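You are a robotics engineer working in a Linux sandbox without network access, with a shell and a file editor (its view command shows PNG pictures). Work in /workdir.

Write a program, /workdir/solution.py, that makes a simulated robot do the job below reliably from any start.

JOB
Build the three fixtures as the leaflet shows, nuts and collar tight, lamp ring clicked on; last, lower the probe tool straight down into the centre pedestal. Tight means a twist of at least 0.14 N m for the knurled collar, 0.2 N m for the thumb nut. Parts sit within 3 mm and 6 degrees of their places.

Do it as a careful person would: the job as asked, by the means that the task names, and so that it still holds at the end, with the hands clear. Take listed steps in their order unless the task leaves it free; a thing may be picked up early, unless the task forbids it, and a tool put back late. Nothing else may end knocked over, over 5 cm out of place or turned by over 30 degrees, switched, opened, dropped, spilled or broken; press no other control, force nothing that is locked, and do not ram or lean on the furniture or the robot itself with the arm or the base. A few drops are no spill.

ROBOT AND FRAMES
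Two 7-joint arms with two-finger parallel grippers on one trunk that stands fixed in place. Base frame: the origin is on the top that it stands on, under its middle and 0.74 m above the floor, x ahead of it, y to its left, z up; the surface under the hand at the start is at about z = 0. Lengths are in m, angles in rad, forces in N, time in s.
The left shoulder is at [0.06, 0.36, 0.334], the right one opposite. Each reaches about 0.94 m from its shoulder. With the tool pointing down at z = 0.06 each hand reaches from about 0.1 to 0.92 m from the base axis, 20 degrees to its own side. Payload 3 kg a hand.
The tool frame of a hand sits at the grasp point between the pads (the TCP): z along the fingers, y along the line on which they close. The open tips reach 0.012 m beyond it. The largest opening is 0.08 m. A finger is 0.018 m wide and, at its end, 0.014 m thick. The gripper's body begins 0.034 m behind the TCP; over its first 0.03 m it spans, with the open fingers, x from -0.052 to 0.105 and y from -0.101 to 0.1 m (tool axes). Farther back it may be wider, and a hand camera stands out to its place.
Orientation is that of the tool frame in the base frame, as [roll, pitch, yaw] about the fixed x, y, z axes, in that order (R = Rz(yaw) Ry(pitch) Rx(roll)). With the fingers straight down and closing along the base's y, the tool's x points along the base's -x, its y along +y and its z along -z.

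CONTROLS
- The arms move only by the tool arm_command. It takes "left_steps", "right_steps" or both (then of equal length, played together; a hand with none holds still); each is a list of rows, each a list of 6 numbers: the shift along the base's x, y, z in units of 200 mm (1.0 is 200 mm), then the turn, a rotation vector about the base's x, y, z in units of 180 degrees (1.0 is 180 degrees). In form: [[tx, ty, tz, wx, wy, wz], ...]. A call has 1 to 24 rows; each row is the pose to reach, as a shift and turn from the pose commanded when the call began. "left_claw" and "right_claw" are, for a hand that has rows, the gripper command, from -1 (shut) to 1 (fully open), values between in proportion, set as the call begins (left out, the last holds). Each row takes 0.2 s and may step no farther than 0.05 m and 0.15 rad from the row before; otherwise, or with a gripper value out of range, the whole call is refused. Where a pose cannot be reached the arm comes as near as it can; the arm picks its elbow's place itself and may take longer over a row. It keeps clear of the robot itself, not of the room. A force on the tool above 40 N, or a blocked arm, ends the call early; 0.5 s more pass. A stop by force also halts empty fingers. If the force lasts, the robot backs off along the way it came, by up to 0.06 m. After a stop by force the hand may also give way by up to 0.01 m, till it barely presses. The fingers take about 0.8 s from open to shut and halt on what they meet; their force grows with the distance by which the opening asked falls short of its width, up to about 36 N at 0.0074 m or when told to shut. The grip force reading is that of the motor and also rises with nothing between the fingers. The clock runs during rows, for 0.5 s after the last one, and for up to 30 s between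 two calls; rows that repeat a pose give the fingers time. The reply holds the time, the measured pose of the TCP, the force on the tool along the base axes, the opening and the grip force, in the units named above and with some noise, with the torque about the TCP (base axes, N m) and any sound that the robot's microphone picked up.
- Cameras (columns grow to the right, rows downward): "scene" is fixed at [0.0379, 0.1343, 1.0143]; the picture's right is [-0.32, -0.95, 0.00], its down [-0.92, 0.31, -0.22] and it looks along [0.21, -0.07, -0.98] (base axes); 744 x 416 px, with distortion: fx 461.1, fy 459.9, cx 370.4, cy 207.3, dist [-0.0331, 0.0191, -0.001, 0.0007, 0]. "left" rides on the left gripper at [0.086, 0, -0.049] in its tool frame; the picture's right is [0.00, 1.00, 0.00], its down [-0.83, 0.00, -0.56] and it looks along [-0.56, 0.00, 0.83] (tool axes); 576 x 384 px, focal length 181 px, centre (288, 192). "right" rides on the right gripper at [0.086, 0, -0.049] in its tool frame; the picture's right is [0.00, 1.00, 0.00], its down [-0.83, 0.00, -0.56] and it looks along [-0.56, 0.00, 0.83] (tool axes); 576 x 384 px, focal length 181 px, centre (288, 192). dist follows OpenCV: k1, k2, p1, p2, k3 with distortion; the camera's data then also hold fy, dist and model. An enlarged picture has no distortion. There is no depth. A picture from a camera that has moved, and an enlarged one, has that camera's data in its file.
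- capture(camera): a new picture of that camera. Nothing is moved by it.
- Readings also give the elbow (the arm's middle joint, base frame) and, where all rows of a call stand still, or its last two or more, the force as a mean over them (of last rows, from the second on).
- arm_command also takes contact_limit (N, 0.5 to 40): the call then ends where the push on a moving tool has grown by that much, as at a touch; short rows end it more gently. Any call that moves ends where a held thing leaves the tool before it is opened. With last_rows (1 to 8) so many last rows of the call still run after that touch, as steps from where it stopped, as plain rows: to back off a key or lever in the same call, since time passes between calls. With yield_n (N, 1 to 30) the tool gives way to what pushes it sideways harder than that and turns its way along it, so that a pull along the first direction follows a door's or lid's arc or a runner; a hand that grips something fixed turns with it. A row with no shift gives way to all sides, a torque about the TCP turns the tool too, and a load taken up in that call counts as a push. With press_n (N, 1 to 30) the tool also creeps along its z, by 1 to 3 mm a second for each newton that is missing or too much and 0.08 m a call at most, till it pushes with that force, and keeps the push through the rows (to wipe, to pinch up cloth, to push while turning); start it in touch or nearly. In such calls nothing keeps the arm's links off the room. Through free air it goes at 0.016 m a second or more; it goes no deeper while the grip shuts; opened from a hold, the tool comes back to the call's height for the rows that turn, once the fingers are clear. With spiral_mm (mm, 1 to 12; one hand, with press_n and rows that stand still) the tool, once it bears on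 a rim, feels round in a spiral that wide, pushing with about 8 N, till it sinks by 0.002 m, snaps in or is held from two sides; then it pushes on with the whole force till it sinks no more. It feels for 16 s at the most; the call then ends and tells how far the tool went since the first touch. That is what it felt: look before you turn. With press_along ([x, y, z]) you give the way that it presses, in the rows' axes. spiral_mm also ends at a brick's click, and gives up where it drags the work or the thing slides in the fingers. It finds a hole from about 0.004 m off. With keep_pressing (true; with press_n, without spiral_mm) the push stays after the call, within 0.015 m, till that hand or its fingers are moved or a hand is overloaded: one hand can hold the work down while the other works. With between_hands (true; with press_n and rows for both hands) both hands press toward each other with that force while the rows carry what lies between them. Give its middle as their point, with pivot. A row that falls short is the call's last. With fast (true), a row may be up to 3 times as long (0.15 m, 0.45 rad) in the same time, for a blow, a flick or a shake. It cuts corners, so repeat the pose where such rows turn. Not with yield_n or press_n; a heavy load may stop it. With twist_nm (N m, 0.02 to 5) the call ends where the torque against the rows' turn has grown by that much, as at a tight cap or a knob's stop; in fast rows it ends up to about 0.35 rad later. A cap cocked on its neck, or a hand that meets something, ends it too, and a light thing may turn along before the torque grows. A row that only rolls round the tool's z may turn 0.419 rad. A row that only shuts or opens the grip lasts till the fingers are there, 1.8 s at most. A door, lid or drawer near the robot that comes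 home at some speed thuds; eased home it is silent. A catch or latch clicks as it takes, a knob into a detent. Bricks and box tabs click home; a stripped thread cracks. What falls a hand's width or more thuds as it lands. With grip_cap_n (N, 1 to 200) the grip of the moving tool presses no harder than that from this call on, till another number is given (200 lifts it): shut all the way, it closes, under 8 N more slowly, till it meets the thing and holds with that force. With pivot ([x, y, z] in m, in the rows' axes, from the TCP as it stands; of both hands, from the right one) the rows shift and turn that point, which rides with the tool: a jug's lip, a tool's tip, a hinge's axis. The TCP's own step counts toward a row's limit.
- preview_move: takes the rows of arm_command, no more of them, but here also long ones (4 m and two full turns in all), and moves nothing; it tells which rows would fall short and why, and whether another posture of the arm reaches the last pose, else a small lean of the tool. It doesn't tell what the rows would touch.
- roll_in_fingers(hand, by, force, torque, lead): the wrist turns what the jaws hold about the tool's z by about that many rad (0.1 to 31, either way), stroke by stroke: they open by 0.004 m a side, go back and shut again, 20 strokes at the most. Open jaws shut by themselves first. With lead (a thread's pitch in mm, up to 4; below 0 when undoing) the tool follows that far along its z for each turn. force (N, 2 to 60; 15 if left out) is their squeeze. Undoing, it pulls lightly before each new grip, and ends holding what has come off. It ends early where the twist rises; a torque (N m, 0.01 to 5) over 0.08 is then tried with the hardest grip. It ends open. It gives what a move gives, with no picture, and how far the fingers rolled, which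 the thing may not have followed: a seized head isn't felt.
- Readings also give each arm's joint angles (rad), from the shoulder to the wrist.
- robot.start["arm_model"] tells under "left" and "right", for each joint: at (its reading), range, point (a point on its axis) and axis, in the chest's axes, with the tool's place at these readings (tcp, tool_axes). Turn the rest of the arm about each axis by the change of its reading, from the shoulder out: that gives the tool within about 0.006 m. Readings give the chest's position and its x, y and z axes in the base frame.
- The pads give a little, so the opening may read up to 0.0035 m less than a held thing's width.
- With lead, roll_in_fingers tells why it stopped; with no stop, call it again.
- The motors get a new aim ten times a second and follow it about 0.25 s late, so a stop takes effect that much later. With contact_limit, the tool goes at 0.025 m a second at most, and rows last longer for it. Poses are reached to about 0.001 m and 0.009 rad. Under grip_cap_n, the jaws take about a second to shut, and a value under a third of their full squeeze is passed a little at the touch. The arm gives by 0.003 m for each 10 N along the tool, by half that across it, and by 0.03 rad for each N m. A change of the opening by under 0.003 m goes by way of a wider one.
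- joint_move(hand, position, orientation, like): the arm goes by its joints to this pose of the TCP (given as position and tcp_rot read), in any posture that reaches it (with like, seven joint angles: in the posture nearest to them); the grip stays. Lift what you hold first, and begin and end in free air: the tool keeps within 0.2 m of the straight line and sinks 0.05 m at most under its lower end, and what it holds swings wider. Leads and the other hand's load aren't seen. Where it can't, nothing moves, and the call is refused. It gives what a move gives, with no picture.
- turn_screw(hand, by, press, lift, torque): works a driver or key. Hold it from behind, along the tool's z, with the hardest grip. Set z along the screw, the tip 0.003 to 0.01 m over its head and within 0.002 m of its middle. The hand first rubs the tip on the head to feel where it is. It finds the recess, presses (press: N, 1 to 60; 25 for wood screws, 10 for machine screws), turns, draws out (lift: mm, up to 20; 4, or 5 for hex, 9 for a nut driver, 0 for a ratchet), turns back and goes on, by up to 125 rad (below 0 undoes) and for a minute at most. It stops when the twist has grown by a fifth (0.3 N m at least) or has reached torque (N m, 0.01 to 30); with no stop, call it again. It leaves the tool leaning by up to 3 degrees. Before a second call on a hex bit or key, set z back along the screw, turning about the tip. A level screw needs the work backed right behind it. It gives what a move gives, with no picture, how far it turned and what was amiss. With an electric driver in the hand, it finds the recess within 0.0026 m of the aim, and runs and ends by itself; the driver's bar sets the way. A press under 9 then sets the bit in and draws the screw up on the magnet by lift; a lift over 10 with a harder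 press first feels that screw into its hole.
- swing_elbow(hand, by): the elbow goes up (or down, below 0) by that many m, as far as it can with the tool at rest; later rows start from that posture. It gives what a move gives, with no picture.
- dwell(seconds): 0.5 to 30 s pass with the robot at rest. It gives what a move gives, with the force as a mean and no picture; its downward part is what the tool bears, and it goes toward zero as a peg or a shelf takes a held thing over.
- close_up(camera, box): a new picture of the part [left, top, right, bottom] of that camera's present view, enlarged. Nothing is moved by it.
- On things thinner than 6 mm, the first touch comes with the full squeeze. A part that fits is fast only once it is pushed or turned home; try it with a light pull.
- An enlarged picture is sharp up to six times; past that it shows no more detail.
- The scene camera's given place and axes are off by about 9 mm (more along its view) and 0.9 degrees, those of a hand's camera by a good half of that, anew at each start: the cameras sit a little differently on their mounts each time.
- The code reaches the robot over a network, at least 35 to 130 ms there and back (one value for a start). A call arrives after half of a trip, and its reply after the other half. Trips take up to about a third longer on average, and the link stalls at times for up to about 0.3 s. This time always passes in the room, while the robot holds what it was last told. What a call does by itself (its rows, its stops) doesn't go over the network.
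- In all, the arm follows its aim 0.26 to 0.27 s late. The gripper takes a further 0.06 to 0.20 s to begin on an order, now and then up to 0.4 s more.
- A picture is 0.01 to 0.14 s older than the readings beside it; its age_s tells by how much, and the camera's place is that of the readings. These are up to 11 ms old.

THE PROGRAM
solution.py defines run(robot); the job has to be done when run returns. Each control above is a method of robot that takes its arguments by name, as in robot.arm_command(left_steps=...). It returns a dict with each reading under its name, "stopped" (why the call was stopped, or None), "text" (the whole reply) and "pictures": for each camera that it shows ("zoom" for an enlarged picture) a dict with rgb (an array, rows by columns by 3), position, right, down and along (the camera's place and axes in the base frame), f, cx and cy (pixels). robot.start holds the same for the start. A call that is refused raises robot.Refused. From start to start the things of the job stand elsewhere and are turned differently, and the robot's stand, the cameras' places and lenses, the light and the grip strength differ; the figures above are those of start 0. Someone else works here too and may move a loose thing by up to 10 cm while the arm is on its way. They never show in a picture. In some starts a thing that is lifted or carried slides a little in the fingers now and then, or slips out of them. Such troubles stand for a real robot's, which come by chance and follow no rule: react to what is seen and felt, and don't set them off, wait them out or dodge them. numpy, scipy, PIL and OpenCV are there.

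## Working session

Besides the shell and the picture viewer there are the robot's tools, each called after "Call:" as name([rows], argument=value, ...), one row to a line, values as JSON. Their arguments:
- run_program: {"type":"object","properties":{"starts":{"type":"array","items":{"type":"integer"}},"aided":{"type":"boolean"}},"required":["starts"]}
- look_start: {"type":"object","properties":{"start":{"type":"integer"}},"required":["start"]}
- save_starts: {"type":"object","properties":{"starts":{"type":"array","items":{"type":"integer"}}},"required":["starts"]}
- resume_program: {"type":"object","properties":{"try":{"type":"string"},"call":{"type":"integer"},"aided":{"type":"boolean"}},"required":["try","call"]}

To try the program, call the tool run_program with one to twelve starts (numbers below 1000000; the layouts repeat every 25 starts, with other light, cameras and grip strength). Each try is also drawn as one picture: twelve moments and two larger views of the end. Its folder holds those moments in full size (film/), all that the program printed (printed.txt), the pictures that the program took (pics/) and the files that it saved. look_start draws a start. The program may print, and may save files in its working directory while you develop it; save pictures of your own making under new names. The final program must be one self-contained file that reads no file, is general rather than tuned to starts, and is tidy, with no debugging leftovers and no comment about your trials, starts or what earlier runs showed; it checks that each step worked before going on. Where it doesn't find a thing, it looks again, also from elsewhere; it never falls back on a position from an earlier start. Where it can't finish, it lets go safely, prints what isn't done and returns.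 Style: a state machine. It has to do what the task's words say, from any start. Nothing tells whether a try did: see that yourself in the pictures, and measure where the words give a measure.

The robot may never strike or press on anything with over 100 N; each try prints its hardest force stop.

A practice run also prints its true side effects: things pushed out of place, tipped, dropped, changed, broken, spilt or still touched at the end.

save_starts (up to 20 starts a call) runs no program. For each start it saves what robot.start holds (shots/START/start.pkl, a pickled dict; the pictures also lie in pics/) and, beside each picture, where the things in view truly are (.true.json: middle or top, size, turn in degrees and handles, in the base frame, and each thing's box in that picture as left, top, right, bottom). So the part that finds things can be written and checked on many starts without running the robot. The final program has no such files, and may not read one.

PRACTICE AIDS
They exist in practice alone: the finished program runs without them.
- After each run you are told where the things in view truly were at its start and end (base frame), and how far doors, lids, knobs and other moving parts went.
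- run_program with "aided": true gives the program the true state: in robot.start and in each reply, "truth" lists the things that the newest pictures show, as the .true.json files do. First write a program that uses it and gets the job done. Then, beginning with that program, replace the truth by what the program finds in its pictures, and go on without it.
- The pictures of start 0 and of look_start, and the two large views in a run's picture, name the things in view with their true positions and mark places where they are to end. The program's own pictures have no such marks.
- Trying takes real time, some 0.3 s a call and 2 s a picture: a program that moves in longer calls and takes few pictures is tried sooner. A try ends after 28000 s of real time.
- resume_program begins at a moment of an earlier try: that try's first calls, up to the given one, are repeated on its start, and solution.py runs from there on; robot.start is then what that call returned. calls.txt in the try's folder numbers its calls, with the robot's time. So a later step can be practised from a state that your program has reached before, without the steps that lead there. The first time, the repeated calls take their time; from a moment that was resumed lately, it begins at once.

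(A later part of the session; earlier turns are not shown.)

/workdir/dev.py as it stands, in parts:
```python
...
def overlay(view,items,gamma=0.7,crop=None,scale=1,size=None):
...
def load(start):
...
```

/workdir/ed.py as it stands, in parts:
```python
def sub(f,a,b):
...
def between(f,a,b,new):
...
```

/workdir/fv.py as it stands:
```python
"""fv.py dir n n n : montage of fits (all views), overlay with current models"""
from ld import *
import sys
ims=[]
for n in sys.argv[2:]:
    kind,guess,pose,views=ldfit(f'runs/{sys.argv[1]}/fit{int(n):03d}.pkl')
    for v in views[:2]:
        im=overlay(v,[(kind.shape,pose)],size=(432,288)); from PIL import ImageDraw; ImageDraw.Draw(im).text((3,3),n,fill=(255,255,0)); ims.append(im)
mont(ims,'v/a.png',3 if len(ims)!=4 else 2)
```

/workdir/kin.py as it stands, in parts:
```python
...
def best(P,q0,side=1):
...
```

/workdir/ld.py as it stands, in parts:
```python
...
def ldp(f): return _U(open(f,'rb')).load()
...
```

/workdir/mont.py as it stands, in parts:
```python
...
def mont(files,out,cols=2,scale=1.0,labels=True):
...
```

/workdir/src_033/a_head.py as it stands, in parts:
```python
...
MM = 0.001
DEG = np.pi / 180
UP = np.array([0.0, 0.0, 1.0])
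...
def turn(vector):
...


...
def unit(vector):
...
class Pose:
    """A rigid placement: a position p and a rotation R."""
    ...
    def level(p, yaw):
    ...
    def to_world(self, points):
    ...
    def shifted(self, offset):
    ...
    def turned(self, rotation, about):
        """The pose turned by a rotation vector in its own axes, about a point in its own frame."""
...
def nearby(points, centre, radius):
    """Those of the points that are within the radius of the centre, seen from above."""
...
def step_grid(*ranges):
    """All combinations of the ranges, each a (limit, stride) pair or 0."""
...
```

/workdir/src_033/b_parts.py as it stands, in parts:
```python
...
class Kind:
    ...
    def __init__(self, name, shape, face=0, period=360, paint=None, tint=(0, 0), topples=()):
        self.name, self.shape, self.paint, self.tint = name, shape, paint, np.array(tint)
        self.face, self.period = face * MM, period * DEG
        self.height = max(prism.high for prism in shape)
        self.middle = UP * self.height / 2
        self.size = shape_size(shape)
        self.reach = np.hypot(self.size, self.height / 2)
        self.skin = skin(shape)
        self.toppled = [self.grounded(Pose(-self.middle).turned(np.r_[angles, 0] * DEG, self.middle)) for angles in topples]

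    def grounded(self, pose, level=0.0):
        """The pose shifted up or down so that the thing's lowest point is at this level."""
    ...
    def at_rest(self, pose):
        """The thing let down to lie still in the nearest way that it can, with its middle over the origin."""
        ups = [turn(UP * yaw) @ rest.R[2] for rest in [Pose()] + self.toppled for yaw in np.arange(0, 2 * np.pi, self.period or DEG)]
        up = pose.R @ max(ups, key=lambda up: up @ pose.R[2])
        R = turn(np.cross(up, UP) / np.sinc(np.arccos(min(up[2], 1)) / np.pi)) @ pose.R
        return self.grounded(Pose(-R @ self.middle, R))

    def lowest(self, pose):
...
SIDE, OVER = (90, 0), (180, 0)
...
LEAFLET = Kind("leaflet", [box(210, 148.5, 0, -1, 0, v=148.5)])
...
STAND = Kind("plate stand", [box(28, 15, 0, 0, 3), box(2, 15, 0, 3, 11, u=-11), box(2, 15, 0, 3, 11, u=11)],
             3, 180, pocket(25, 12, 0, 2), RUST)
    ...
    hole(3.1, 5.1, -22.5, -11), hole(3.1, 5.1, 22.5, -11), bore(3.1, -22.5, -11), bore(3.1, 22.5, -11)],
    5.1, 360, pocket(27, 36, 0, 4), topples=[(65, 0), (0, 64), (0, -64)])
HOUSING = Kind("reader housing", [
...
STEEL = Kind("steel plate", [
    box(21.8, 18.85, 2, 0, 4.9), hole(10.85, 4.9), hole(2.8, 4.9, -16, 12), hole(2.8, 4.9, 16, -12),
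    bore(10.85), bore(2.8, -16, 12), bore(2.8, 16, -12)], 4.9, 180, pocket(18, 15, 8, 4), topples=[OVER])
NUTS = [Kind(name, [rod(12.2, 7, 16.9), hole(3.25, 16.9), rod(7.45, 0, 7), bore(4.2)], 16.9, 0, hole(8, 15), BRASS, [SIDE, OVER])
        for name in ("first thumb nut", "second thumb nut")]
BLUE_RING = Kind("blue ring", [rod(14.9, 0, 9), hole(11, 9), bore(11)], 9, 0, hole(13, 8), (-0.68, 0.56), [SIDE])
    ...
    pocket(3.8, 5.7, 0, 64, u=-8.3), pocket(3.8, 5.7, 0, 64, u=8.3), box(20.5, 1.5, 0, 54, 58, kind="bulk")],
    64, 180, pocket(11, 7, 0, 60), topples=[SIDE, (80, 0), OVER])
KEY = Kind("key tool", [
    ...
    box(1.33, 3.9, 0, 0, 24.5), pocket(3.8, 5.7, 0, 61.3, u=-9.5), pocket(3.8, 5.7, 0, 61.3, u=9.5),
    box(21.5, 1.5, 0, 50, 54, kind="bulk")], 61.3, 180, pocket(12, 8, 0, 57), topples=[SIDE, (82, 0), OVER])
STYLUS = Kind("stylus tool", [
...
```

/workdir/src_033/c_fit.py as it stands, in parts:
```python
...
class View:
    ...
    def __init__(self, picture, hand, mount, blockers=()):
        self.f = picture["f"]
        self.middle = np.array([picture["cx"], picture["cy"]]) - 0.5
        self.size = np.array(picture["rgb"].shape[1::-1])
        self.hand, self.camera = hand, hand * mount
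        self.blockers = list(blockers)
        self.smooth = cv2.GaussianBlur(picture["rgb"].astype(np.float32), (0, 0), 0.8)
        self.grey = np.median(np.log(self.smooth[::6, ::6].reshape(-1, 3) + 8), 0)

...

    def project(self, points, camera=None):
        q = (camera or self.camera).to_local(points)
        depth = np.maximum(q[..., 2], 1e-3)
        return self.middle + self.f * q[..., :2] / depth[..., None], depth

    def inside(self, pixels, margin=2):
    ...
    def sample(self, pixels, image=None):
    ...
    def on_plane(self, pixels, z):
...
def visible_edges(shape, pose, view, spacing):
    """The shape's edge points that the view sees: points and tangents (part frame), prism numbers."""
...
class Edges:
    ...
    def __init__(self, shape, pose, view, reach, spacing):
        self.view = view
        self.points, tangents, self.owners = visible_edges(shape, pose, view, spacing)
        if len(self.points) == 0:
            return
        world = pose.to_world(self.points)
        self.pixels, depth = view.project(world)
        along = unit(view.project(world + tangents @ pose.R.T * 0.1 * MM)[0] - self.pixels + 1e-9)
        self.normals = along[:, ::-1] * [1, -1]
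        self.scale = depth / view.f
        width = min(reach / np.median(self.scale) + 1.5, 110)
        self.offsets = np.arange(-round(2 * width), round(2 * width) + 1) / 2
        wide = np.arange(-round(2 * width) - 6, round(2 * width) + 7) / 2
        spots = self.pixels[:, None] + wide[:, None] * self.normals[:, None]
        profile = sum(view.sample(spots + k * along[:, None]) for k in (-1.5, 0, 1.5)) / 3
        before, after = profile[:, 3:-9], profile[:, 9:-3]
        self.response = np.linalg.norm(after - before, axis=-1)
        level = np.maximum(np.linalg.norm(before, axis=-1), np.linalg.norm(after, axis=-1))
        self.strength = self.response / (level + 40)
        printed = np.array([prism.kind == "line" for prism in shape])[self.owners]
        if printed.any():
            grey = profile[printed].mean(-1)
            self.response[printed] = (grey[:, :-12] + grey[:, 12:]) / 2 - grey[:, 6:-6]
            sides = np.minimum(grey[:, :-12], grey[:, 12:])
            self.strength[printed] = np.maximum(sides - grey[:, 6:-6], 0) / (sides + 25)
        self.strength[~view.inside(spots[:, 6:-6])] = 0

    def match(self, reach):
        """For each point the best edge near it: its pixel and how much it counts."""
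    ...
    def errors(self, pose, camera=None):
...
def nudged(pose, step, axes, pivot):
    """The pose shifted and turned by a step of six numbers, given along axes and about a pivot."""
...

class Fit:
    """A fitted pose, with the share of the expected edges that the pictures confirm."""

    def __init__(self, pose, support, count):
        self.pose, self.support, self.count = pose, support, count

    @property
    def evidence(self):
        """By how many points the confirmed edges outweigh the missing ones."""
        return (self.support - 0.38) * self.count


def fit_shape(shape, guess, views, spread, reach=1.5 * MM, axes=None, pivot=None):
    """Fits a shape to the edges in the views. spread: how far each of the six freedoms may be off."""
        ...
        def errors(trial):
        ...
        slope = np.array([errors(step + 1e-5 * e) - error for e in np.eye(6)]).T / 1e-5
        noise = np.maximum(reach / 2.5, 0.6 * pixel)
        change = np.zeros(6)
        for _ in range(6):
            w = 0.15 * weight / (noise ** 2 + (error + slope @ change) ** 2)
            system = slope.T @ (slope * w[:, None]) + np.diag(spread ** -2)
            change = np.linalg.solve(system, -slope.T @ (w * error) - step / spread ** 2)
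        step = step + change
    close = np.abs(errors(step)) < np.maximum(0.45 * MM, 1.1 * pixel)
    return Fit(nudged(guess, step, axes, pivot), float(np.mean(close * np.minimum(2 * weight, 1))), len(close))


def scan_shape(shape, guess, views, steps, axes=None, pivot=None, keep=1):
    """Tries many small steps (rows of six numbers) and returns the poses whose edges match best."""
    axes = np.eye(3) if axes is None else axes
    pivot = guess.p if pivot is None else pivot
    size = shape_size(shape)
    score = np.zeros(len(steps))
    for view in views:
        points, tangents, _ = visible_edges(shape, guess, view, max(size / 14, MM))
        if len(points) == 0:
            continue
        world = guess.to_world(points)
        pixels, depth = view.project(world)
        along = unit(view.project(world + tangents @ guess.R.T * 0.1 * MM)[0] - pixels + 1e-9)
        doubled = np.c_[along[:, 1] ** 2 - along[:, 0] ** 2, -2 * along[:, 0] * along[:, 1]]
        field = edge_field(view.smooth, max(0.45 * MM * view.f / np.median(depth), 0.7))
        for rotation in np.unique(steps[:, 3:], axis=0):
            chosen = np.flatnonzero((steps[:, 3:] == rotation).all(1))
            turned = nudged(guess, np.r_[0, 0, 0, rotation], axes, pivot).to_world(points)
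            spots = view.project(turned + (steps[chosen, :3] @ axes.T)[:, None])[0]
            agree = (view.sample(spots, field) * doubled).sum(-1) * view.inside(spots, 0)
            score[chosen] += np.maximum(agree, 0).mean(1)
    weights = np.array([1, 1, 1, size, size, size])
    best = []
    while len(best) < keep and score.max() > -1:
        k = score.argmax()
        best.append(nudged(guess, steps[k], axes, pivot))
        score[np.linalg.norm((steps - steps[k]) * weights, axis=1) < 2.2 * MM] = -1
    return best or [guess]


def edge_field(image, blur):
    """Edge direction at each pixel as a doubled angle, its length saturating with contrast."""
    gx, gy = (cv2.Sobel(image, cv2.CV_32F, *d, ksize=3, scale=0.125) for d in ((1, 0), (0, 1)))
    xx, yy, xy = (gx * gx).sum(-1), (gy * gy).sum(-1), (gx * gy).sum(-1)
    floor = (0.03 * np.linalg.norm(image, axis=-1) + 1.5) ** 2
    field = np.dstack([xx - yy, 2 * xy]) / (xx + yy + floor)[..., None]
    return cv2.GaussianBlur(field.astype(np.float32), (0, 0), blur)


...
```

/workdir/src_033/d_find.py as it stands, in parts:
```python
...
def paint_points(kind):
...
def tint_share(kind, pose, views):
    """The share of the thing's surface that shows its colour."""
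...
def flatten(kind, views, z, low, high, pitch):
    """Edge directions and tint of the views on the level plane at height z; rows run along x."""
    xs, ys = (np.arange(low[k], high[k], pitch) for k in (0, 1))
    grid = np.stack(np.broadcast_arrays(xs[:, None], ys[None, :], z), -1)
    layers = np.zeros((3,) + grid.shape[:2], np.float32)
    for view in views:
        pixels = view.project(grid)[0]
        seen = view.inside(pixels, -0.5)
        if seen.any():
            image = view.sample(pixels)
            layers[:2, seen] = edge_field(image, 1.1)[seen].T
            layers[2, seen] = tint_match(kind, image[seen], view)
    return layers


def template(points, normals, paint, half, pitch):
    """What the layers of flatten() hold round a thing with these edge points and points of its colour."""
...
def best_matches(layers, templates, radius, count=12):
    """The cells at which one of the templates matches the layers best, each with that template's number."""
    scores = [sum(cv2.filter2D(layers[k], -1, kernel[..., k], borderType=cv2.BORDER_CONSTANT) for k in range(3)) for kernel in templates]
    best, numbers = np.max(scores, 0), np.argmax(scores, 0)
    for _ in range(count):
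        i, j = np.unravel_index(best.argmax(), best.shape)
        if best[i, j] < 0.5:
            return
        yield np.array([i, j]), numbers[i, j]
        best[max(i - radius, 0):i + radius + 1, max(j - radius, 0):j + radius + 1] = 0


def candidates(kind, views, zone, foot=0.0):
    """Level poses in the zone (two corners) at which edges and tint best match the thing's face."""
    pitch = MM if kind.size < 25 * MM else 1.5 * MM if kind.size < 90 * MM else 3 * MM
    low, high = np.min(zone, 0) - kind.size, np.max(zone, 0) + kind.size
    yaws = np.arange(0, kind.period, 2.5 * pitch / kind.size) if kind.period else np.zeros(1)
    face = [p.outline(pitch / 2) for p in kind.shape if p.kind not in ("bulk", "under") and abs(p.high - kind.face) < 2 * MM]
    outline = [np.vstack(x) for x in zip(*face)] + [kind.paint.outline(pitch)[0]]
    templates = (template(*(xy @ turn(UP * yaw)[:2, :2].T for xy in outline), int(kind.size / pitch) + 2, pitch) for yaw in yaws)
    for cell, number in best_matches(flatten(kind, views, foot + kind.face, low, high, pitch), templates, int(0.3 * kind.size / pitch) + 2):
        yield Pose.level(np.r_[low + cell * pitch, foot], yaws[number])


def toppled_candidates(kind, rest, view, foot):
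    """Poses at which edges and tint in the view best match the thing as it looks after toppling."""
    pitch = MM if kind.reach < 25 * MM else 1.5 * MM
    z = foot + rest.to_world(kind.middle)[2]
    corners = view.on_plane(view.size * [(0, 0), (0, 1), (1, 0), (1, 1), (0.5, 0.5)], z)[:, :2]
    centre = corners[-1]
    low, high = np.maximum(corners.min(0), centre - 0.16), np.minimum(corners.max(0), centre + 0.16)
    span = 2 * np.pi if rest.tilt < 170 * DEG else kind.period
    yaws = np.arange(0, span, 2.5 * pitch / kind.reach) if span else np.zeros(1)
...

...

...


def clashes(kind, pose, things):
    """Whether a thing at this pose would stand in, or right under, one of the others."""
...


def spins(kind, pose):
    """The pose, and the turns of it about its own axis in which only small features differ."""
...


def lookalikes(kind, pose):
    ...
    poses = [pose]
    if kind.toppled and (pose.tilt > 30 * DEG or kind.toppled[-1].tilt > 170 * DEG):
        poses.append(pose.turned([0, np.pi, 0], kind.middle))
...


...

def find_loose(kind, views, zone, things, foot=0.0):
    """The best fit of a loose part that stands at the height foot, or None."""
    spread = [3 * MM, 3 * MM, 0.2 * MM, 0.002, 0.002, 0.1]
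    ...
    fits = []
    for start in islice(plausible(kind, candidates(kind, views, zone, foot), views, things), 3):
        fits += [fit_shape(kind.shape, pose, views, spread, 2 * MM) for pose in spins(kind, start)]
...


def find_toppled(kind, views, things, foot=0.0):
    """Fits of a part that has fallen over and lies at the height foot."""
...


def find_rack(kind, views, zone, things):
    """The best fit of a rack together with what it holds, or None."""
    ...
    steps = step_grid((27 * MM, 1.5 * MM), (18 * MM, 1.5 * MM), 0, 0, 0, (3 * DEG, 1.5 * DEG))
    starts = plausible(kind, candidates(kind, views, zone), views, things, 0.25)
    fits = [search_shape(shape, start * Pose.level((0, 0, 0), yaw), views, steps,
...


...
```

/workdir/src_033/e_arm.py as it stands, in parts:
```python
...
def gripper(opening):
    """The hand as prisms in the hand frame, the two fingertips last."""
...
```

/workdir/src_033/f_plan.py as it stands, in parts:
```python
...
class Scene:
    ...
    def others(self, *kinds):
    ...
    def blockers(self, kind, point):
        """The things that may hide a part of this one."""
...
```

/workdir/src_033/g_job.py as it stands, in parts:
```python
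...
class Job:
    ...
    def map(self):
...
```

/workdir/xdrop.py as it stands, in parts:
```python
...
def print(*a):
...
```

```bash
cd /workdir && cat > p1.py <<'E'
from ed import *
# topples
sub('b_parts.py','topples=[(65, 0), (0, 64), (0, -64)])','topples=[(117, 0), (0, 120), (0, -120), (-144, 0)])')
sub('b_parts.py','BRASS, [SIDE, OVER])\n        for name','BRASS, [(57, 0), SIDE, OVER])\n        for name')
sub('b_parts.py','topples=[SIDE, (80, 0), OVER]','topples=[(87, 0), OVER]')
s=open('src/b_parts.py').read().replace('topples=[SIDE, (82, 0), OVER]','topples=[(84, 0), OVER]'); open('src/b_parts.py','w').write(s)
sub('b_parts.py','''        self.toppled = [self.grounded(Pose(-self.middle).turned(np.r_[angles, 0] * DEG, self.middle)) for angles in topples]
''','''        self.rests = [self.tipped(angles) for angles in [(0, 0), *topples]]

    def tipped(self, angles):
        """The thing on the table with its middle over the origin, turned by so many degrees about u and v."""
        return self.grounded(Pose(-self.middle).turned(np.r_[angles, 0] * DEG, self.middle))

    def slants(self):
        """Ways in which the thing can lean on something, about 30 degrees apart."""
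        for tilt in range(30, 180, 30):
            count = max(round(self.period * np.sin(tilt * DEG) / (32 * DEG)), 1)
            for way in np.arange(count) * self.period / count:
                pose = self.tipped(tilt * turn(UP * way)[:2, 0])
                if all(pose.R[2] @ rest.R[2] < np.cos(12 * DEG) for rest in self.rests):
                    yield pose
''')
sub('b_parts.py','for rest in [Pose()] + self.toppled for yaw','for rest in self.rests for yaw')
# views that know which edges are taken
sub('c_fit.py','''        self.blockers = list(blockers)
''','''        self.blockers, self.known = list(blockers), np.zeros(self.size[::-1], np.float32)
''')
sub('c_fit.py','''    def project(self, points, camera=None):''','''    def among(self, things):
        """The same view, with a mask over the leaflet and the edges of the other things, which are already accounted for."""
        view = copy(self)
        view.known = np.zeros_like(self.known)
        for thing in things:
            if thing.kind is LEAFLET:
                pixels, depth = self.project(thing.points[thing.points[:, 2] > 0.02])
                if depth.max() > 0.03:
                    cv2.fillConvexPoly(view.known, cv2.convexHull(pixels[depth > 0.03].astype(np.int32)), 1)
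            elif self.inside(self.project(thing.points)[0], -20).any():
                pixels, depth = self.project(thing.pose.to_world(visible_edges(thing.kind.shape, thing.pose, self, 0.6 * MM)[0]))
                for pixel, radius in zip(np.round(pixels).astype(int), np.maximum(0.7 * MM * self.f / depth, 2)):
                    cv2.circle(view.known, pixel.tolist(), round(radius), 1, -1)
        return view

    def project(self, points, camera=None):''')
sub('c_fit.py','''        self.strength[~view.inside(spots[:, 6:-6])] = 0
''','''        self.strength *= view.inside(spots[:, 6:-6]) * (1 - view.sample(spots[:, 6:-6], view.known))
''')
sub('c_fit.py','''    close = np.abs(errors(step)) < np.maximum(0.45 * MM, 1.1 * pixel)
    return Fit(nudged(guess, step, axes, pivot), float(np.mean(close * np.minimum(2 * weight, 1))), len(close))
''','''    confirmed = (np.abs(errors(step)) < np.maximum(0.45 * MM, 1.1 * pixel)) * np.minimum(2 * weight, 1)
    known = np.concatenate([edges.view.sample(edges.pixels, edges.view.known) for edges in sets])
    return Fit(nudged(guess, step, axes, pivot), float(np.mean(np.maximum(confirmed, known * CHANCE))), len(confirmed))
''')
sub('c_fit.py','''class Fit:''','''# The share of a shape's edges that a picture confirms by chance.
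CHANCE = 0.38


class Fit:''')
sub('c_fit.py','(self.support - 0.38)','(self.support - CHANCE)')
sub('c_fit.py','''        field = edge_field(view.smooth, max(0.45 * MM * view.f / np.median(depth), 0.7))
''','''        field = edge_field(view.smooth, view.known, max(0.45 * MM * view.f / np.median(depth), 0.7))
''')
sub('c_fit.py','def edge_field(image, blur):','def edge_field(image, known, blur):')
sub('c_fit.py','''2 * xy]) / (xx + yy + floor)[..., None]''','''2 * xy]) * ((1 - known) / (xx + yy + floor))[..., None]''')
sub('d_find.py','edge_field(image, 1.1)','edge_field(image, view.sample(pixels, view.known), 1.1)')
sub('d_find.py','''    """The cells at which one of the templates matches the layers best, each with that template's number."""''','''    """Where the templates match the layers best: scores, cells and the numbers of the templates."""''')
sub('d_find.py','yield np.array([i, j]), numbers[i, j]','yield best[i, j], np.array([i, j]), numbers[i, j]')
sub('d_find.py','''    for cell, number in best_matches(flatten(kind, views, foot + kind.face, low, high, pitch), templates, int(0.3 * kind.size / pitch) + 2):
        yield Pose.level(np.r_[low + cell * pitch, foot], yaws[number])''','''    for _, cell, number in best_matches(flatten(kind, views, kind.face, low, high, pitch), templates, int(0.3 * kind.size / pitch) + 2):
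        yield Pose.level(np.r_[low + cell * pitch, 0], yaws[number])''')
sub('d_find.py','def candidates(kind, views, zone, foot=0.0):','def candidates(kind, views, zone):')
between('d_find.py','def toppled_candidates','def clashes','''def lying_candidates(kind, rest, view):
    """Scores and poses at which edges and tint in the view best match the thing as it looks when it lies in this way."""
    pitch, foot = MM if kind.reach < 25 * MM else 1.5 * MM, 6 * MM
    z = foot + rest.to_world(kind.middle)[2]
    corners = view.on_plane(view.size * [(0, 0), (0, 1), (1, 0), (1, 1), (0.5, 0.5)], z)[:, :2]
    centre = corners[-1]
    low, high = np.maximum(corners.min(0), centre - 0.16), np.minimum(corners.max(0), centre + 0.16)
    span = 2 * np.pi if np.sin(rest.tilt) > 0.1 else kind.period
    yaws = np.arange(0, span, 2.5 * pitch / kind.reach) if span else np.zeros(1)
    free = copy(view)
    free.blockers = []

    def look(yaw):
        pose = Pose.level(np.r_[centre, foot], yaw) * rest
        points, tangents, _ = visible_edges(kind.shape, pose, free, pitch)
        points, ahead, paint = (view.on_plane(view.project(pose.to_world(local))[0], z)[:, :2] - centre
                                for local in (points, points + tangents * 0.1 * MM, paint_points(kind)))
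        return template(points, unit(ahead - points + 1e-12)[:, ::-1] * [1, -1], paint, int(1.3 * kind.reach / pitch), pitch)

    matches = best_matches(flatten(kind, [view], z, low, high, pitch), map(look, yaws), int(0.4 * kind.reach / pitch) + 2, 4)
    return [(score, Pose.level(np.r_[low + cell * pitch, foot], yaws[number]) * rest) for score, cell, number in matches]


''')
sub('d_find.py','''def spins(kind, pose):''','''def propped(kind, pose, eye, things):
    """The lowest pose on the same line of sight at which the thing is clear of the table and the others, or None."""
    middle = pose.to_world(kind.middle)
    close = [thing for thing in things if len(nearby(thing.points, middle, kind.reach + 0.04))]
    poses = (pose.shifted((eye - middle) / (eye - middle)[2] * (height - kind.lowest(pose))) for height in np.arange(0, 0.056, 2 * MM))
    return next((pose for pose in poses if not clashes(kind, pose.shifted(-UP * 1.5 * MM), close)), None)


def spins(kind, pose):''')
sub('d_find.py','if kind.toppled and (pose.tilt > 30 * DEG or kind.toppled[-1].tilt > 170 * DEG):','if pose.tilt > 30 * DEG or kind.rests[-1].tilt > 170 * DEG:')
sub('d_find.py','''def find_loose(kind, views, zone, things, foot=0.0):
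    """The best fit of a loose part that stands at the height foot, or None."""''','''def find_loose(kind, views, zone, things):
    """The best fit of a loose part that stands on the table, or None."""''')
sub('d_find.py','candidates(kind, views, zone, foot), views','candidates(kind, views, zone), views')
between('d_find.py','def find_toppled','def find_rack','''def find_lying(kind, rest, views, things):
    """Fits of a part that lies in about this way, on the table or on other things."""
    matches = sorted((match for view in views for match in lying_candidates(kind, rest, view)), key=lambda match: -match[0])
    starts = filter(None, (propped(kind, pose, views[0].camera.p, things) for _, pose in matches if tint_share(kind, pose, views) > 0.4))
    spread = [3 * MM, 3 * MM, 2 * MM, 0.15, 0.15, 0.1]
    return [fit_shape(kind.shape, start, views, spread, 2 * MM, pivot=start.to_world(kind.middle)) for start in islice(starts, 2)]


''')
E
python3 p1.py && grep -n "toppled" src/*.py
cat >> ld.py <<'E'
_ldfit=ldfit
def ldfit(f):
    kind,guess,pose,views=_ldfit(f)
    for v in views:
        if not hasattr(v,'known') or v.known is None: v.known=np.zeros(v.size[::-1],np.float32)
    return kind,guess,pose,views
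E
cat > ts.py <<'E'
from ld import *
import sys,time
S=pickle.load(open('set.pkl','rb'))
mode=sys.argv[1]
for i in map(int,sys.argv[2:]):
    g=S[i]; _,job,_=ldp(f"{g['dir']}/state{g['S']:03d}.pkl"); kind,_,_,views=ldfit(f"{g['dir']}/fit{g['fit']:03d}.pkl")
    scene=job['scene']
    for k,t in list(scene.things.items()): scene[k]=t.pose
    true=None
    if g['plan']: true=ldp(f"{g['dir']}/state{g['plan']:03d}.pkl")[1]['scene'].things.get(kind); true=true and true.pose
    for v in views: v.blockers=v.blockers[:1]
    t=time.time(); others=scene.others(kind,*[STAND]*(kind is STEEL))
    views=[v.among(others) for v in views]; t1=time.time()-t
    rests=kind.rests if mode=='r' else list(kind.slants())
    fits=sorted([f for r in rests for f in find_lying(kind,r,views,others)],key=lambda f:-f.support)
    print(i,kind.name,'true',true and (np.round(true.to_world(kind.middle)*1000),round(true.tilt/DEG)),'%d rests %.1fs %.1fs'%(len(rests),t1,time.time()-t))
    print('    ',' | '.join('%s%.2f n%d %s t%d'%('*' if true and np.linalg.norm(f.pose.to_world(kind.middle)-true.to_world(kind.middle))<0.012 else '',f.support,f.count,np.round(f.pose.to_world(kind.middle)*1000).astype(int),f.pose.tilt/DEG) for f in fits[:5]),flush=True)
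E
(python3 ts.py r 19 20 21 22 23 32 35 37 40 41 42 43 44 45 49 50 51 52 54 59 > o1.txt 2>&1 &  python3 ts.py r 61 62 63 72 76 77 78 79 80 81 82 84 85 86 96 99 100 101 102 103 106 107 > o2.txt 2>&1; wait); cat o1.txt o2.txt
```

```text
src/f_plan.py:357:        """Ways to pick up a toppled part and pass it to the other hand, which takes it by its top; the lowest first."""
src/g_job.py:241:            found = [find_loose(part, views, spot[:2] + [[-PATCH], [PATCH]], others, foot)] + find_toppled(part, views, others, foot)
Traceback (most recent call last):
  File "/workdir/ts.py", line 13, in <module>
    views=[v.among(others) for v in views]; t1=time.time()-t
           ~~~~~~~^^^^^^^^
  File "solution_src", line 340, in among
  File "solution_src", line 419, in visible_edges
  File "solution_src", line 378, in hidden
  File "solution_src", line 162, in distance
AttributeError: 'Prism' object has no attribute 'measures'
61 second thumb nut true (array([ 473., -280.,    8.]), 0) 4 rests 0.2s 11.4s
     *0.95 n592 [ 473 -280    8] t2 | *0.95 n595 [ 473 -280    8] t1 | *0.82 n625 [ 476 -279   10] t25 | *0.55 n938 [ 473 -280   14] t178 | *0.54 n942 [ 473 -280   14] t178
62 chrome barrel true (array([346., -67.,  24.]), 105) 3 rests 0.5s 14.6s
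     0.45 n506 [569 356  11] t96 | 0.35 n472 [464 162  28] t163 | 0.32 n828 [360 127  18] t6 | 0.23 n430 [562 344  18] t166 | 0.23 n421 [463   5  22] t90
63 chrome barrel true (array([346., -67.,  24.]), 105) 3 rests 0.5s 14.9s
     0.53 n232 [311  83  40] t173 | 0.41 n288 [312  83  42] t6 | 0.38 n1805 [367 235  11] t106 | 0.29 n241 [303  61  42] t173 | 0.29 n305 [301  62  42] t4
72 spring contact true (array([452.,  16.,   6.]), 90) 2 rests 0.4s 15.2s
     *0.86 n539 [452  16   6] t85 | *0.76 n630 [453  18   6] t88 | 0.24 n565 [451  29  19] t7 | 0.19 n589 [440  17  20] t2
76 green cell true (array([327., 397.,   7.]), 90) 2 rests 0.3s 7.8s
     *0.87 n1072 [326 397   9] t89 | 0.43 n406 [336 367  23] t13 | 0.40 n270 [438 618  11] t13 | 0.16 n1137 [342 411   7] t102
77 pedestal barrel true (array([384.,  78.,  31.]), 0) 3 rests 0.5s 6.1s
     0.44 n707 [313 126  17] t90 | 0.44 n717 [314 126  18] t91 | 0.34 n444 [320 110  43] t178 | 0.26 n336 [326 127  31] t1 | 0.24 n696 [323  59  55] t2
78 knurled collar true (array([351.,  87.,  19.]), 0) 3 rests 0.3s 6.9s
     *0.83 n762 [351  87  19] t3 | 0.70 n1089 [304 126  27] t89 | 0.55 n1092 [301 125  26] t89 | 0.39 n768 [312 106  30] t174 | 0.34 n696 [315 104  31] t2
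79 lamp ring true (array([486., 276.,  11.]), 90) 3 rests 0.1s 3.2s
     *0.96 n458 [486 275  10] t89 | *0.85 n594 [486 275  10] t91 | *0.42 n414 [485 275   7] t0 | *0.41 n556 [488 275   6] t174 | *0.40 n552 [488 275   6] t175
80 reader housing true (array([ 285., -361.,    7.]), 0) 2 rests 0.1s 5.8s
     *0.84 n676 [ 285 -361    7] t1 | *0.84 n676 [ 285 -361    7] t1 | *0.82 n400 [ 285 -361    6] t178 | *0.81 n400 [ 285 -361    6] t178
81 probe tool true (array([ 405., -268.,   47.]), 0) 3 rests 0.2s 8.3s
     0.32 n924 [ 492 -236   41] t176 | 0.31 n675 [ 397 -260   32] t0 | 0.29 n689 [ 281 -203   20] t96 | 0.28 n1027 [ 359 -219   39] t160 | 0.21 n673 [ 416 -279   31] t2
82 rotary base true (array([254., 229.,   8.]), 0) 2 rests 0.3s 13.4s
     0.90 n782 [255 157  14] t8 | 0.90 n782 [255 157  14] t8 | 0.83 n547 [255 156  10] t171 | 0.46 n547 [258 158  14] t170
84 rotary base true (array([306.,  88.,  21.]), 167) 2 rests 0.2s 13.6s
     *0.76 n567 [306  88  21] t173 | *0.75 n568 [306  88  21] t174 | *0.75 n787 [306  88  25] t7 | *0.74 n787 [306  88  25] t7
85 rotary base true (array([322.,  95.,  20.]), 0) 2 rests 0.3s 21.9s
     *0.79 n561 [322  95  17] t176 | *0.79 n561 [322  94  16] t176 | *0.76 n774 [322  95  20] t4 | *0.76 n781 [322  94  21] t5
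86 pedestal block true None 5 rests 0.3s 59.5s
     0.87 n630 [ 416 -546   19] t119 | 0.41 n240 [ 482 -332   49] t145 | 0.40 n655 [ 406 -545   28] t115 | 0.34 n350 [ 496 -390   29] t116 | 0.30 n413 [ 332 -264   20] t123
96 nest base true (array([ 155., -200.,    7.]), 0) 2 rests 0.2s 24.0s
     *0.93 n831 [ 155 -200    9] t3 | *0.93 n831 [ 155 -200    9] t3 | *0.90 n536 [ 155 -200    9] t176 | *0.89 n536 [ 155 -200    9] t176
99 first thumb nut true (array([404., 339.,   8.]), 180) 4 rests 0.3s 11.8s
     *0.88 n517 [404 338   4] t4 | *0.87 n809 [404 339   9] t176 | *0.86 n811 [403 339   9] t176 | *0.56 n759 [403 338   8] t24 | *0.49 n928 [403 338   7] t54
100 second thumb nut true (array([ 336., -439.,   13.]), 8) 4 rests 0.3s 14.2s
     *0.57 n519 [ 334 -438   10] t3 | *0.53 n936 [ 333 -440   10] t57 | *0.50 n811 [ 334 -439   11] t174 | *0.50 n747 [ 332 -439   10] t14 | *0.49 n920 [ 336 -440   12] t92
101 second thumb nut true (array([ 337., -437.,   12.]), 90) 4 rests 0.3s 14.4s
     *0.58 n940 [ 339 -443    8] t60 | *0.53 n1083 [ 333 -440   12] t90 | *0.52 n890 [ 338 -440    6] t168 | *0.50 n911 [ 336 -443   13] t52 | *0.48 n806 [ 337 -441   13] t175
102 chrome barrel true (array([ 402., -371.,   21.]), 88) 3 rests 0.4s 13.7s
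     0.44 n517 [570 356   9] t97 | 0.32 n755 [407 284  25] t87 | 0.27 n799 [376 206  17] t177 | 0.24 n431 [562 343  17] t168 | 0.24 n1006 [374 203  18] t2
103 chrome barrel true (array([ 402., -371.,   21.]), 88) 3 rests 0.4s 15.0s
     0.58 n232 [311  83  40] t172 | 0.47 n274 [311  83  40] t3 | 0.39 n1371 [370 198  16] t177 | 0.36 n1172 [351 150  10] t95 | 0.36 n1598 [370 198  17] t3
106 reader housing true (array([ 253., -174.,   19.]), 0) 2 rests 0.4s 12.4s
     *0.96 n442 [ 252 -174   19] t174 | *0.94 n884 [ 252 -174   21] t2 | *0.94 n442 [ 253 -174   19] t169 | *0.90 n884 [ 253 -174   21] t14
107 stylus tool true (array([ 412., -270.,   34.]), 10) 3 rests 0.2s 11.9s
     0.52 n582 [ 441 -335   34] t179 | 0.37 n938 [ 463 -349    7] t85 | 0.34 n388 [ 368 -239   34] t6 | 0.33 n304 [ 364 -233   34] t167 | 0.33 n1047 [ 436 -334    6] t81
```

```bash
cd /workdir && sed -i 's/for v in views: v.blockers=v.blockers\[:1\]/for v in views: v.blockers=[(v.hand,gripper(0.08))]/' ts.py && (python3 ts.py r 19 20 21 22 23 32 35 37 40 41 42 43 44 45 49 50 51 52 54 59 > o1.txt 2>&1 &  python3 ts.py s 62 63 102 103 100 107 > o2.txt 2>&1; wait); cat o1.txt o2.txt; python3 fv.py 033_start9 172 184 237 238 241 | head
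```

```text
19 nest base true (array([ 137., -184.,    6.]), 180) 2 rests 0.4s 24.8s
     *0.92 n556 [ 137 -184    8] t178 | *0.92 n556 [ 137 -184    8] t178 | *0.87 n846 [ 137 -184    9] t2 | *0.87 n846 [ 137 -184    9] t2
20 nest base true (array([ 331., -178.,   24.]), 170) 2 rests 0.6s 24.1s
     *0.68 n536 [ 332 -181   18] t178 | *0.65 n546 [ 331 -176   19] t176 | *0.64 n834 [ 332 -179   19] t5 | *0.63 n842 [ 331 -176   21] t10
21 second thumb nut true (array([ 550., -283.,    8.]), 0) 4 rests 0.5s 15.8s
     *0.93 n348 [ 549 -282    8] t1 | *0.81 n304 [ 557 -284   11] t58 | *0.63 n354 [ 551 -283   12] t64 | *0.58 n511 [ 551 -282   13] t179 | *0.51 n362 [ 549 -284   12] t50
22 steel plate true (array([218.,  55.,   3.]), 1) 2 rests 0.4s 6.4s
     *1.00 n781 [218  55   0] t2 | *1.00 n781 [218  55   0] t2 | *0.86 n762 [218  55   1] t177 | *0.86 n762 [218  55   1] t177
23 blue ring true (array([200., 319.,   4.]), 0) 2 rests 0.1s 9.5s
     *0.94 n984 [199 319   2] t2 | *0.94 n984 [199 319   2] t2 | *0.37 n1269 [199 318  10] t100 | *0.36 n1258 [198 319   6] t98
32 steel plate true (array([293., 160.,   2.]), 180) 2 rests 0.5s 6.4s
     *1.00 n761 [293 159   1] t4 | *1.00 n761 [293 159   1] t4 | *0.85 n761 [293 159   1] t175 | *0.85 n761 [293 159   1] t175
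35 steel plate true (array([326., 180.,   8.]), 14) 2 rests 0.5s 6.0s
     *1.00 n753 [326 180   4] t11 | *1.00 n753 [326 180   4] t11 | *0.84 n753 [326 180   4] t167 | *0.84 n753 [326 180   4] t167
37 steel plate true (array([259.,  61.,  13.]), 180) 2 rests 0.6s 6.3s
     *0.97 n775 [259  62  12] t5 | *0.97 n775 [259  62  12] t5 | *0.82 n756 [259  62  11] t175 | *0.82 n756 [259  62  11] t175
40 blue ring true (array([170., 282.,   4.]), 0) 2 rests 0.1s 8.4s
     *0.83 n1024 [169 282   2] t2 | *0.83 n1027 [169 282   2] t2 | *0.38 n1204 [169 282   8] t93 | *0.36 n1250 [170 280  12] t99
41 rotary base true (array([202., 224.,   8.]), 0) 2 rests 0.6s 23.9s
     *0.90 n684 [202 225   8] t1 | *0.90 n684 [202 225   8] t1 | *0.85 n462 [202 225   4] t178 | *0.58 n584 [205 226  12] t174
42 nest base true (array([ 193., -306.,    6.]), 179) 2 rests 0.4s 21.3s
     *0.89 n557 [ 192 -306    6] t177 | *0.69 n845 [ 192 -302    7] t1 | *0.58 n729 [ 196 -309    6] t163 | *0.53 n1010 [ 193 -307    0] t14
43 nest base true (array([ 197., -274.,    6.]), 180) 2 rests 0.4s 24.0s
     *0.93 n550 [ 197 -273    6] t177 | *0.92 n845 [ 197 -273    6] t1 | *0.46 n1006 [ 200 -273    9] t11 | *0.46 n715 [ 199 -272    7] t169
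44 second thumb nut true (array([ 447., -219.,   12.]), 90) 4 rests 0.4s 11.8s
     *0.90 n688 [ 446 -219   12] t90 | *0.55 n693 [ 445 -221    9] t63 | *0.53 n845 [ 448 -219    9] t172 | *0.51 n738 [ 449 -221   12] t89 | *0.51 n638 [ 449 -223   13] t54
45 second thumb nut true None 4 rests 0.3s 13.0s
     0.61 n365 [ 320 -282   23] t52 | 0.58 n285 [ 322 -279   23] t6 | 0.48 n459 [ 322 -281   22] t174 | 0.44 n363 [ 338 -298   23] t86 | 0.40 n538 [ 334 -263   22] t54
49 second thumb nut true (array([ 492., -267.,    8.]), 0) 4 rests 0.3s 15.3s
     *0.99 n423 [ 491 -267    9] t0 | *0.99 n423 [ 491 -267    9] t0 | *0.54 n684 [ 492 -267   14] t179 | *0.54 n684 [ 492 -267   14] t179 | 0.50 n283 [ 359 -324   22] t87
50 rotary base true (array([276., 152.,  14.]), 166) 2 rests 0.4s 21.6s
     *0.86 n820 [276 152  17] t11 | *0.86 n823 [276 153  17] t11 | *0.82 n550 [276 151  13] t169 | *0.68 n550 [277 154  22] t172
51 nest base true (array([ 308., -171.,   16.]), 168) 2 rests 0.3s 22.6s
     0.85 n565 [230 -96  15] t172 | 0.78 n565 [230 -97  10] t166 | 0.76 n864 [230 -97  11] t11 | 0.71 n862 [229 -95  13] t11
52 nest base true (array([ 309., -172.,   16.]), 168) 2 rests 0.4s 22.4s
     0.80 n665 [229 -96  14] t10 | 0.77 n480 [229 -96  13] t170 | 0.73 n482 [230 -94  10] t170 | 0.73 n667 [230 -94   9] t9
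54 nest base true (array([ 309., -172.,   15.]), 166) 2 rests 0.5s 19.8s
     0.73 n729 [229 -96  14] t9 | 0.71 n521 [229 -96  13] t171 | 0.66 n431 [231 -95   6] t168 | 0.51 n639 [230 -94   6] t9
59 first thumb nut true (array([440., 174.,  11.]), 55) 4 rests 0.3s 13.7s
     *0.71 n924 [446 174  13] t77 | *0.65 n852 [444 172  10] t52 | *0.65 n870 [444 175   9] t46 | *0.59 n744 [441 174  12] t5 | *0.51 n1005 [442 172  10] t85
62 chrome barrel true (array([346., -67.,  24.]), 105) 4 rests 0.4s 54.8s
     0.55 n1222 [406 282  30] t82 | 0.39 n1109 [319 210  12] t116 | 0.35 n1467 [405 246  32] t75 | 0.34 n470 [355 288  20] t148 | 0.33 n234 [316  93  37] t152
63 chrome barrel true (array([346., -67.,  24.]), 105) 4 rests 0.4s 53.4s
     0.53 n1769 [359 206  13] t54 | 0.44 n1257 [333 173  21] t113 | 0.43 n464 [347 277  18] t147 | 0.41 n1726 [354 205  18] t31 | 0.40 n379 [579 236  17] t126
102 chrome barrel true (array([ 402., -371.,   21.]), 88) 4 rests 0.5s 50.1s
     0.40 n1204 [407 284  28] t78 | 0.36 n417 [444   4  18] t108 | 0.35 n480 [444   3  17] t75 | 0.35 n925 [395 287  13] t123 | 0.33 n1192 [376 204  18] t161
103 chrome barrel true (array([ 402., -371.,   21.]), 88) 4 rests 0.6s 48.0s
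     0.41 n653 [341 315  25] t39 | 0.41 n1254 [371 163  19] t117 | 0.38 n502 [342 319  20] t150 | 0.37 n257 [457  14  17] t62 | 0.36 n571 [246 289  20] t156
100 second thumb nut true (array([ 336., -439.,   13.]), 8) 3 rests 0.3s 18.8s
     *0.58 n519 [ 335 -440   12] t17 | *0.56 n981 [ 334 -438   17] t160 | *0.54 n1220 [ 332 -438   15] t129 | *0.54 n844 [ 337 -440   10] t37 | *0.51 n1148 [ 337 -437   15] t126
107 stylus tool true (array([ 412., -270.,   34.]), 10) 21 rests 0.2s 106.2s
     0.49 n1012 [ 433 -341   36] t150 | 0.48 n1600 [ 404 -335   37] t151 | 0.45 n816 [ 436 -333   33] t28 | 0.43 n1651 [ 406 -334   41] t154 | 0.43 n1144 [ 414 -327   20] t63Traceback (most recent call last):
  File "/workdir/fv.py", line 6, in <module>
    kind,guess,pose,views=ldfit(f'runs/{sys.argv[1]}/fit{int(n):03d}.pkl')
                          ~~~~~^^^^^^^^^^^^^^^^^^^^^^^^^^^^^^^^^^^^^^^^^^^
  File "/workdir/ld.py", line 15, in ldfit
    kind,guess,pose,views=_ldfit(f)
                          ~~~~~~^^^
  File "/workdir/ld.py", line 9, in ldfit
    kind, guess, pose, vs = ldp(f); views=[]
                            ~~~^^^
  File "/workdir/ld.py", line 7, in ldp
    def ldp(f): return _U(open(f,'rb')).load()
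                          ~~~~^^^^^^^^
FileNotFoundError: [Errno 2] No such file or directory: 'runs/033_start9/fit241.pkl'
```

View /workdir/v/a.png

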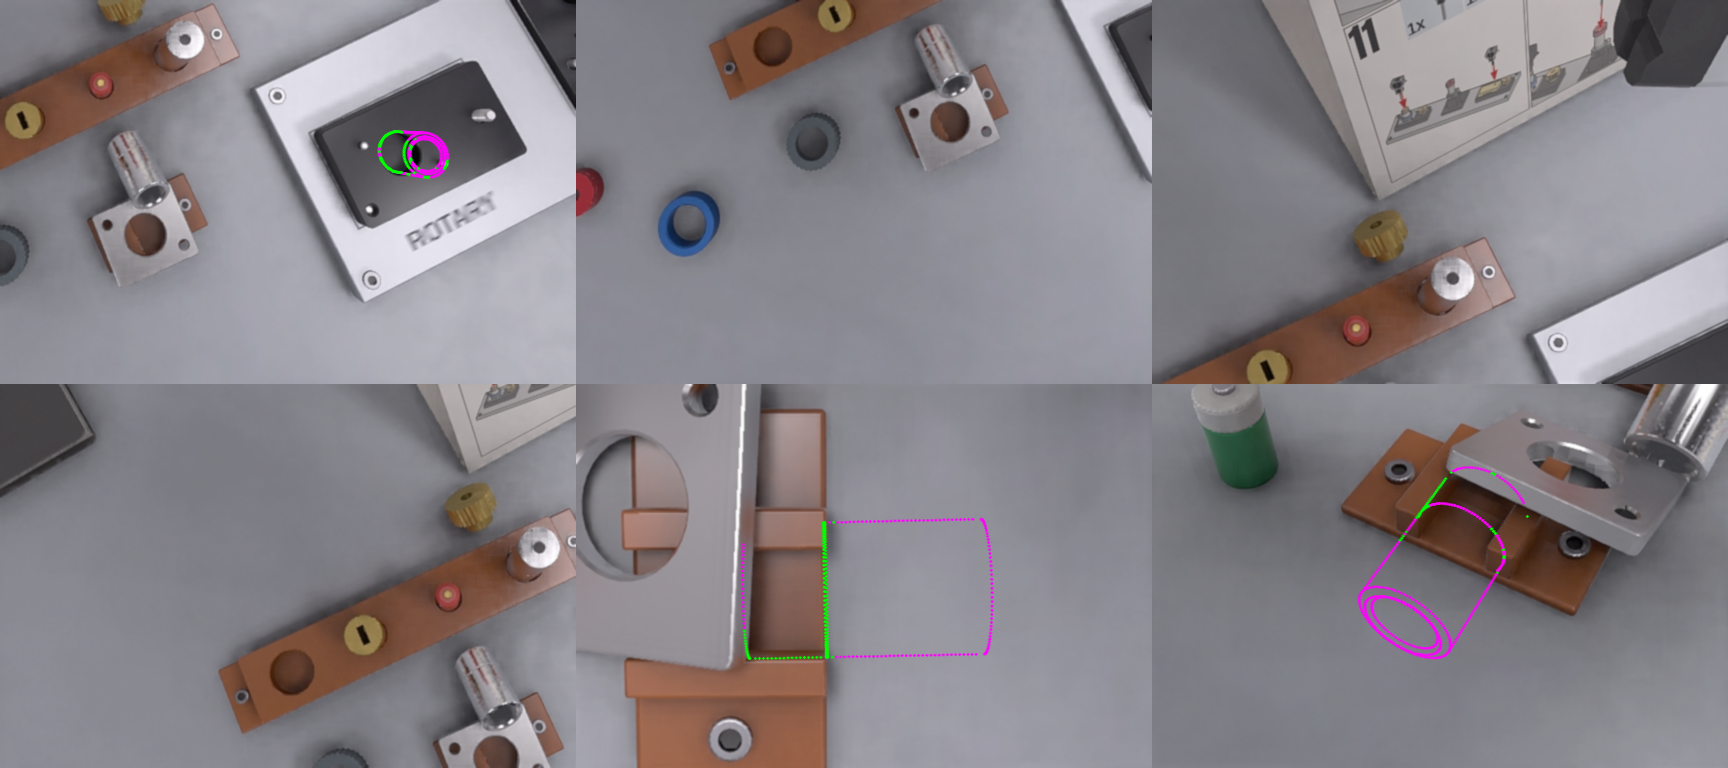

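```bash
cd /workdir && cat > tb.py <<'E'
from ld import *
import sys,time
S=pickle.load(open('set.pkl','rb'))
def case(i):
    g=S[i]; _,job,_=ldp(f"{g['dir']}/state{g['S']:03d}.pkl"); kind,_,_,views=ldfit(f"{g['dir']}/fit{g['fit']:03d}.pkl")
    scene=job['scene']
    for k,t in list(scene.things.items()): scene[k]=t.pose
    for v in views: v.blockers=[(v.hand,gripper(0.08))]
    others=scene.others(kind,*[STAND]*(kind is STEEL))
    return kind,scene,[v.among(others) for v in views]
def brute(kind,mid,views,r=9):
    steps=step_grid((r*MM,1.5*MM),(r*MM,1.5*MM),(6*MM,2*MM),0,0,0); out=[]
    for rest in kind.rests+list(kind.slants()):
        for yaw in np.arange(0,360,15) if np.sin(rest.tilt)>.1 or kind.period else [0]:
            p=Pose.level((0,0,0),yaw*DEG)*rest; p=p.shifted(mid-p.to_world(kind.middle))
            s=scan_shape(kind.shape,p,views,steps)[0]
            out.append(fit_shape(kind.shape,s,views,[3*MM]*3+[.15]*3,1.2*MM,pivot=s.to_world(kind.middle)))
    return sorted(out,key=lambda f:-f.support)
if __name__=='__main__':
  ims=[]
  for ids,mid in (((62,63),(363,207,17)),((102,103),(372,201,17))):
    mid=np.array(mid)*MM; V=[]
    for i in ids:
        kind,scene,views=case(i); V.append(max(views,key=lambda v:min(*v.project(mid)[0],*(v.size-v.project(mid)[0]))))
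    t=time.time(); fits=brute(kind,mid,V)
    print(time.time()-t,[(round(f.support,2),np.round(f.pose.to_world(kind.middle)*1000),round(f.pose.tilt/DEG)) for f in fits[:6]])
    for v in V:
        v2=copy(v); v2.smooth=v.smooth*(1-0.5*v.known[...,None]); ims.append(overlay(v2,[(kind.shape,fits[0].pose)],crop=60,scale=3,size=(500,400)))
        ims.append(overlay(v,[],size=(500,400)))
  mont(ims,'v/a.png',4)
E
python3 tb.py
```

```text
31.791905403137207 [(0.56, array([360., 205.,  17.]), 55), (0.54, array([358., 198.,  13.]), 114), (0.53, array([356., 205.,  15.]), 150), (0.5, array([356., 208.,  12.]), 154), (0.49, array([359., 206.,  20.]), 124), (0.48, array([358., 205.,  23.]), 120)]
26.161352396011353 [(0.47, array([375., 196.,   9.]), 91), (0.45, array([372., 192.,  12.]), 59), (0.44, array([370., 194.,   9.]), 120), (0.42, array([376., 201.,  10.]), 97), (0.42, array([371., 195.,  15.]), 62), (0.42, array([382., 192.,  10.]), 89)]
```

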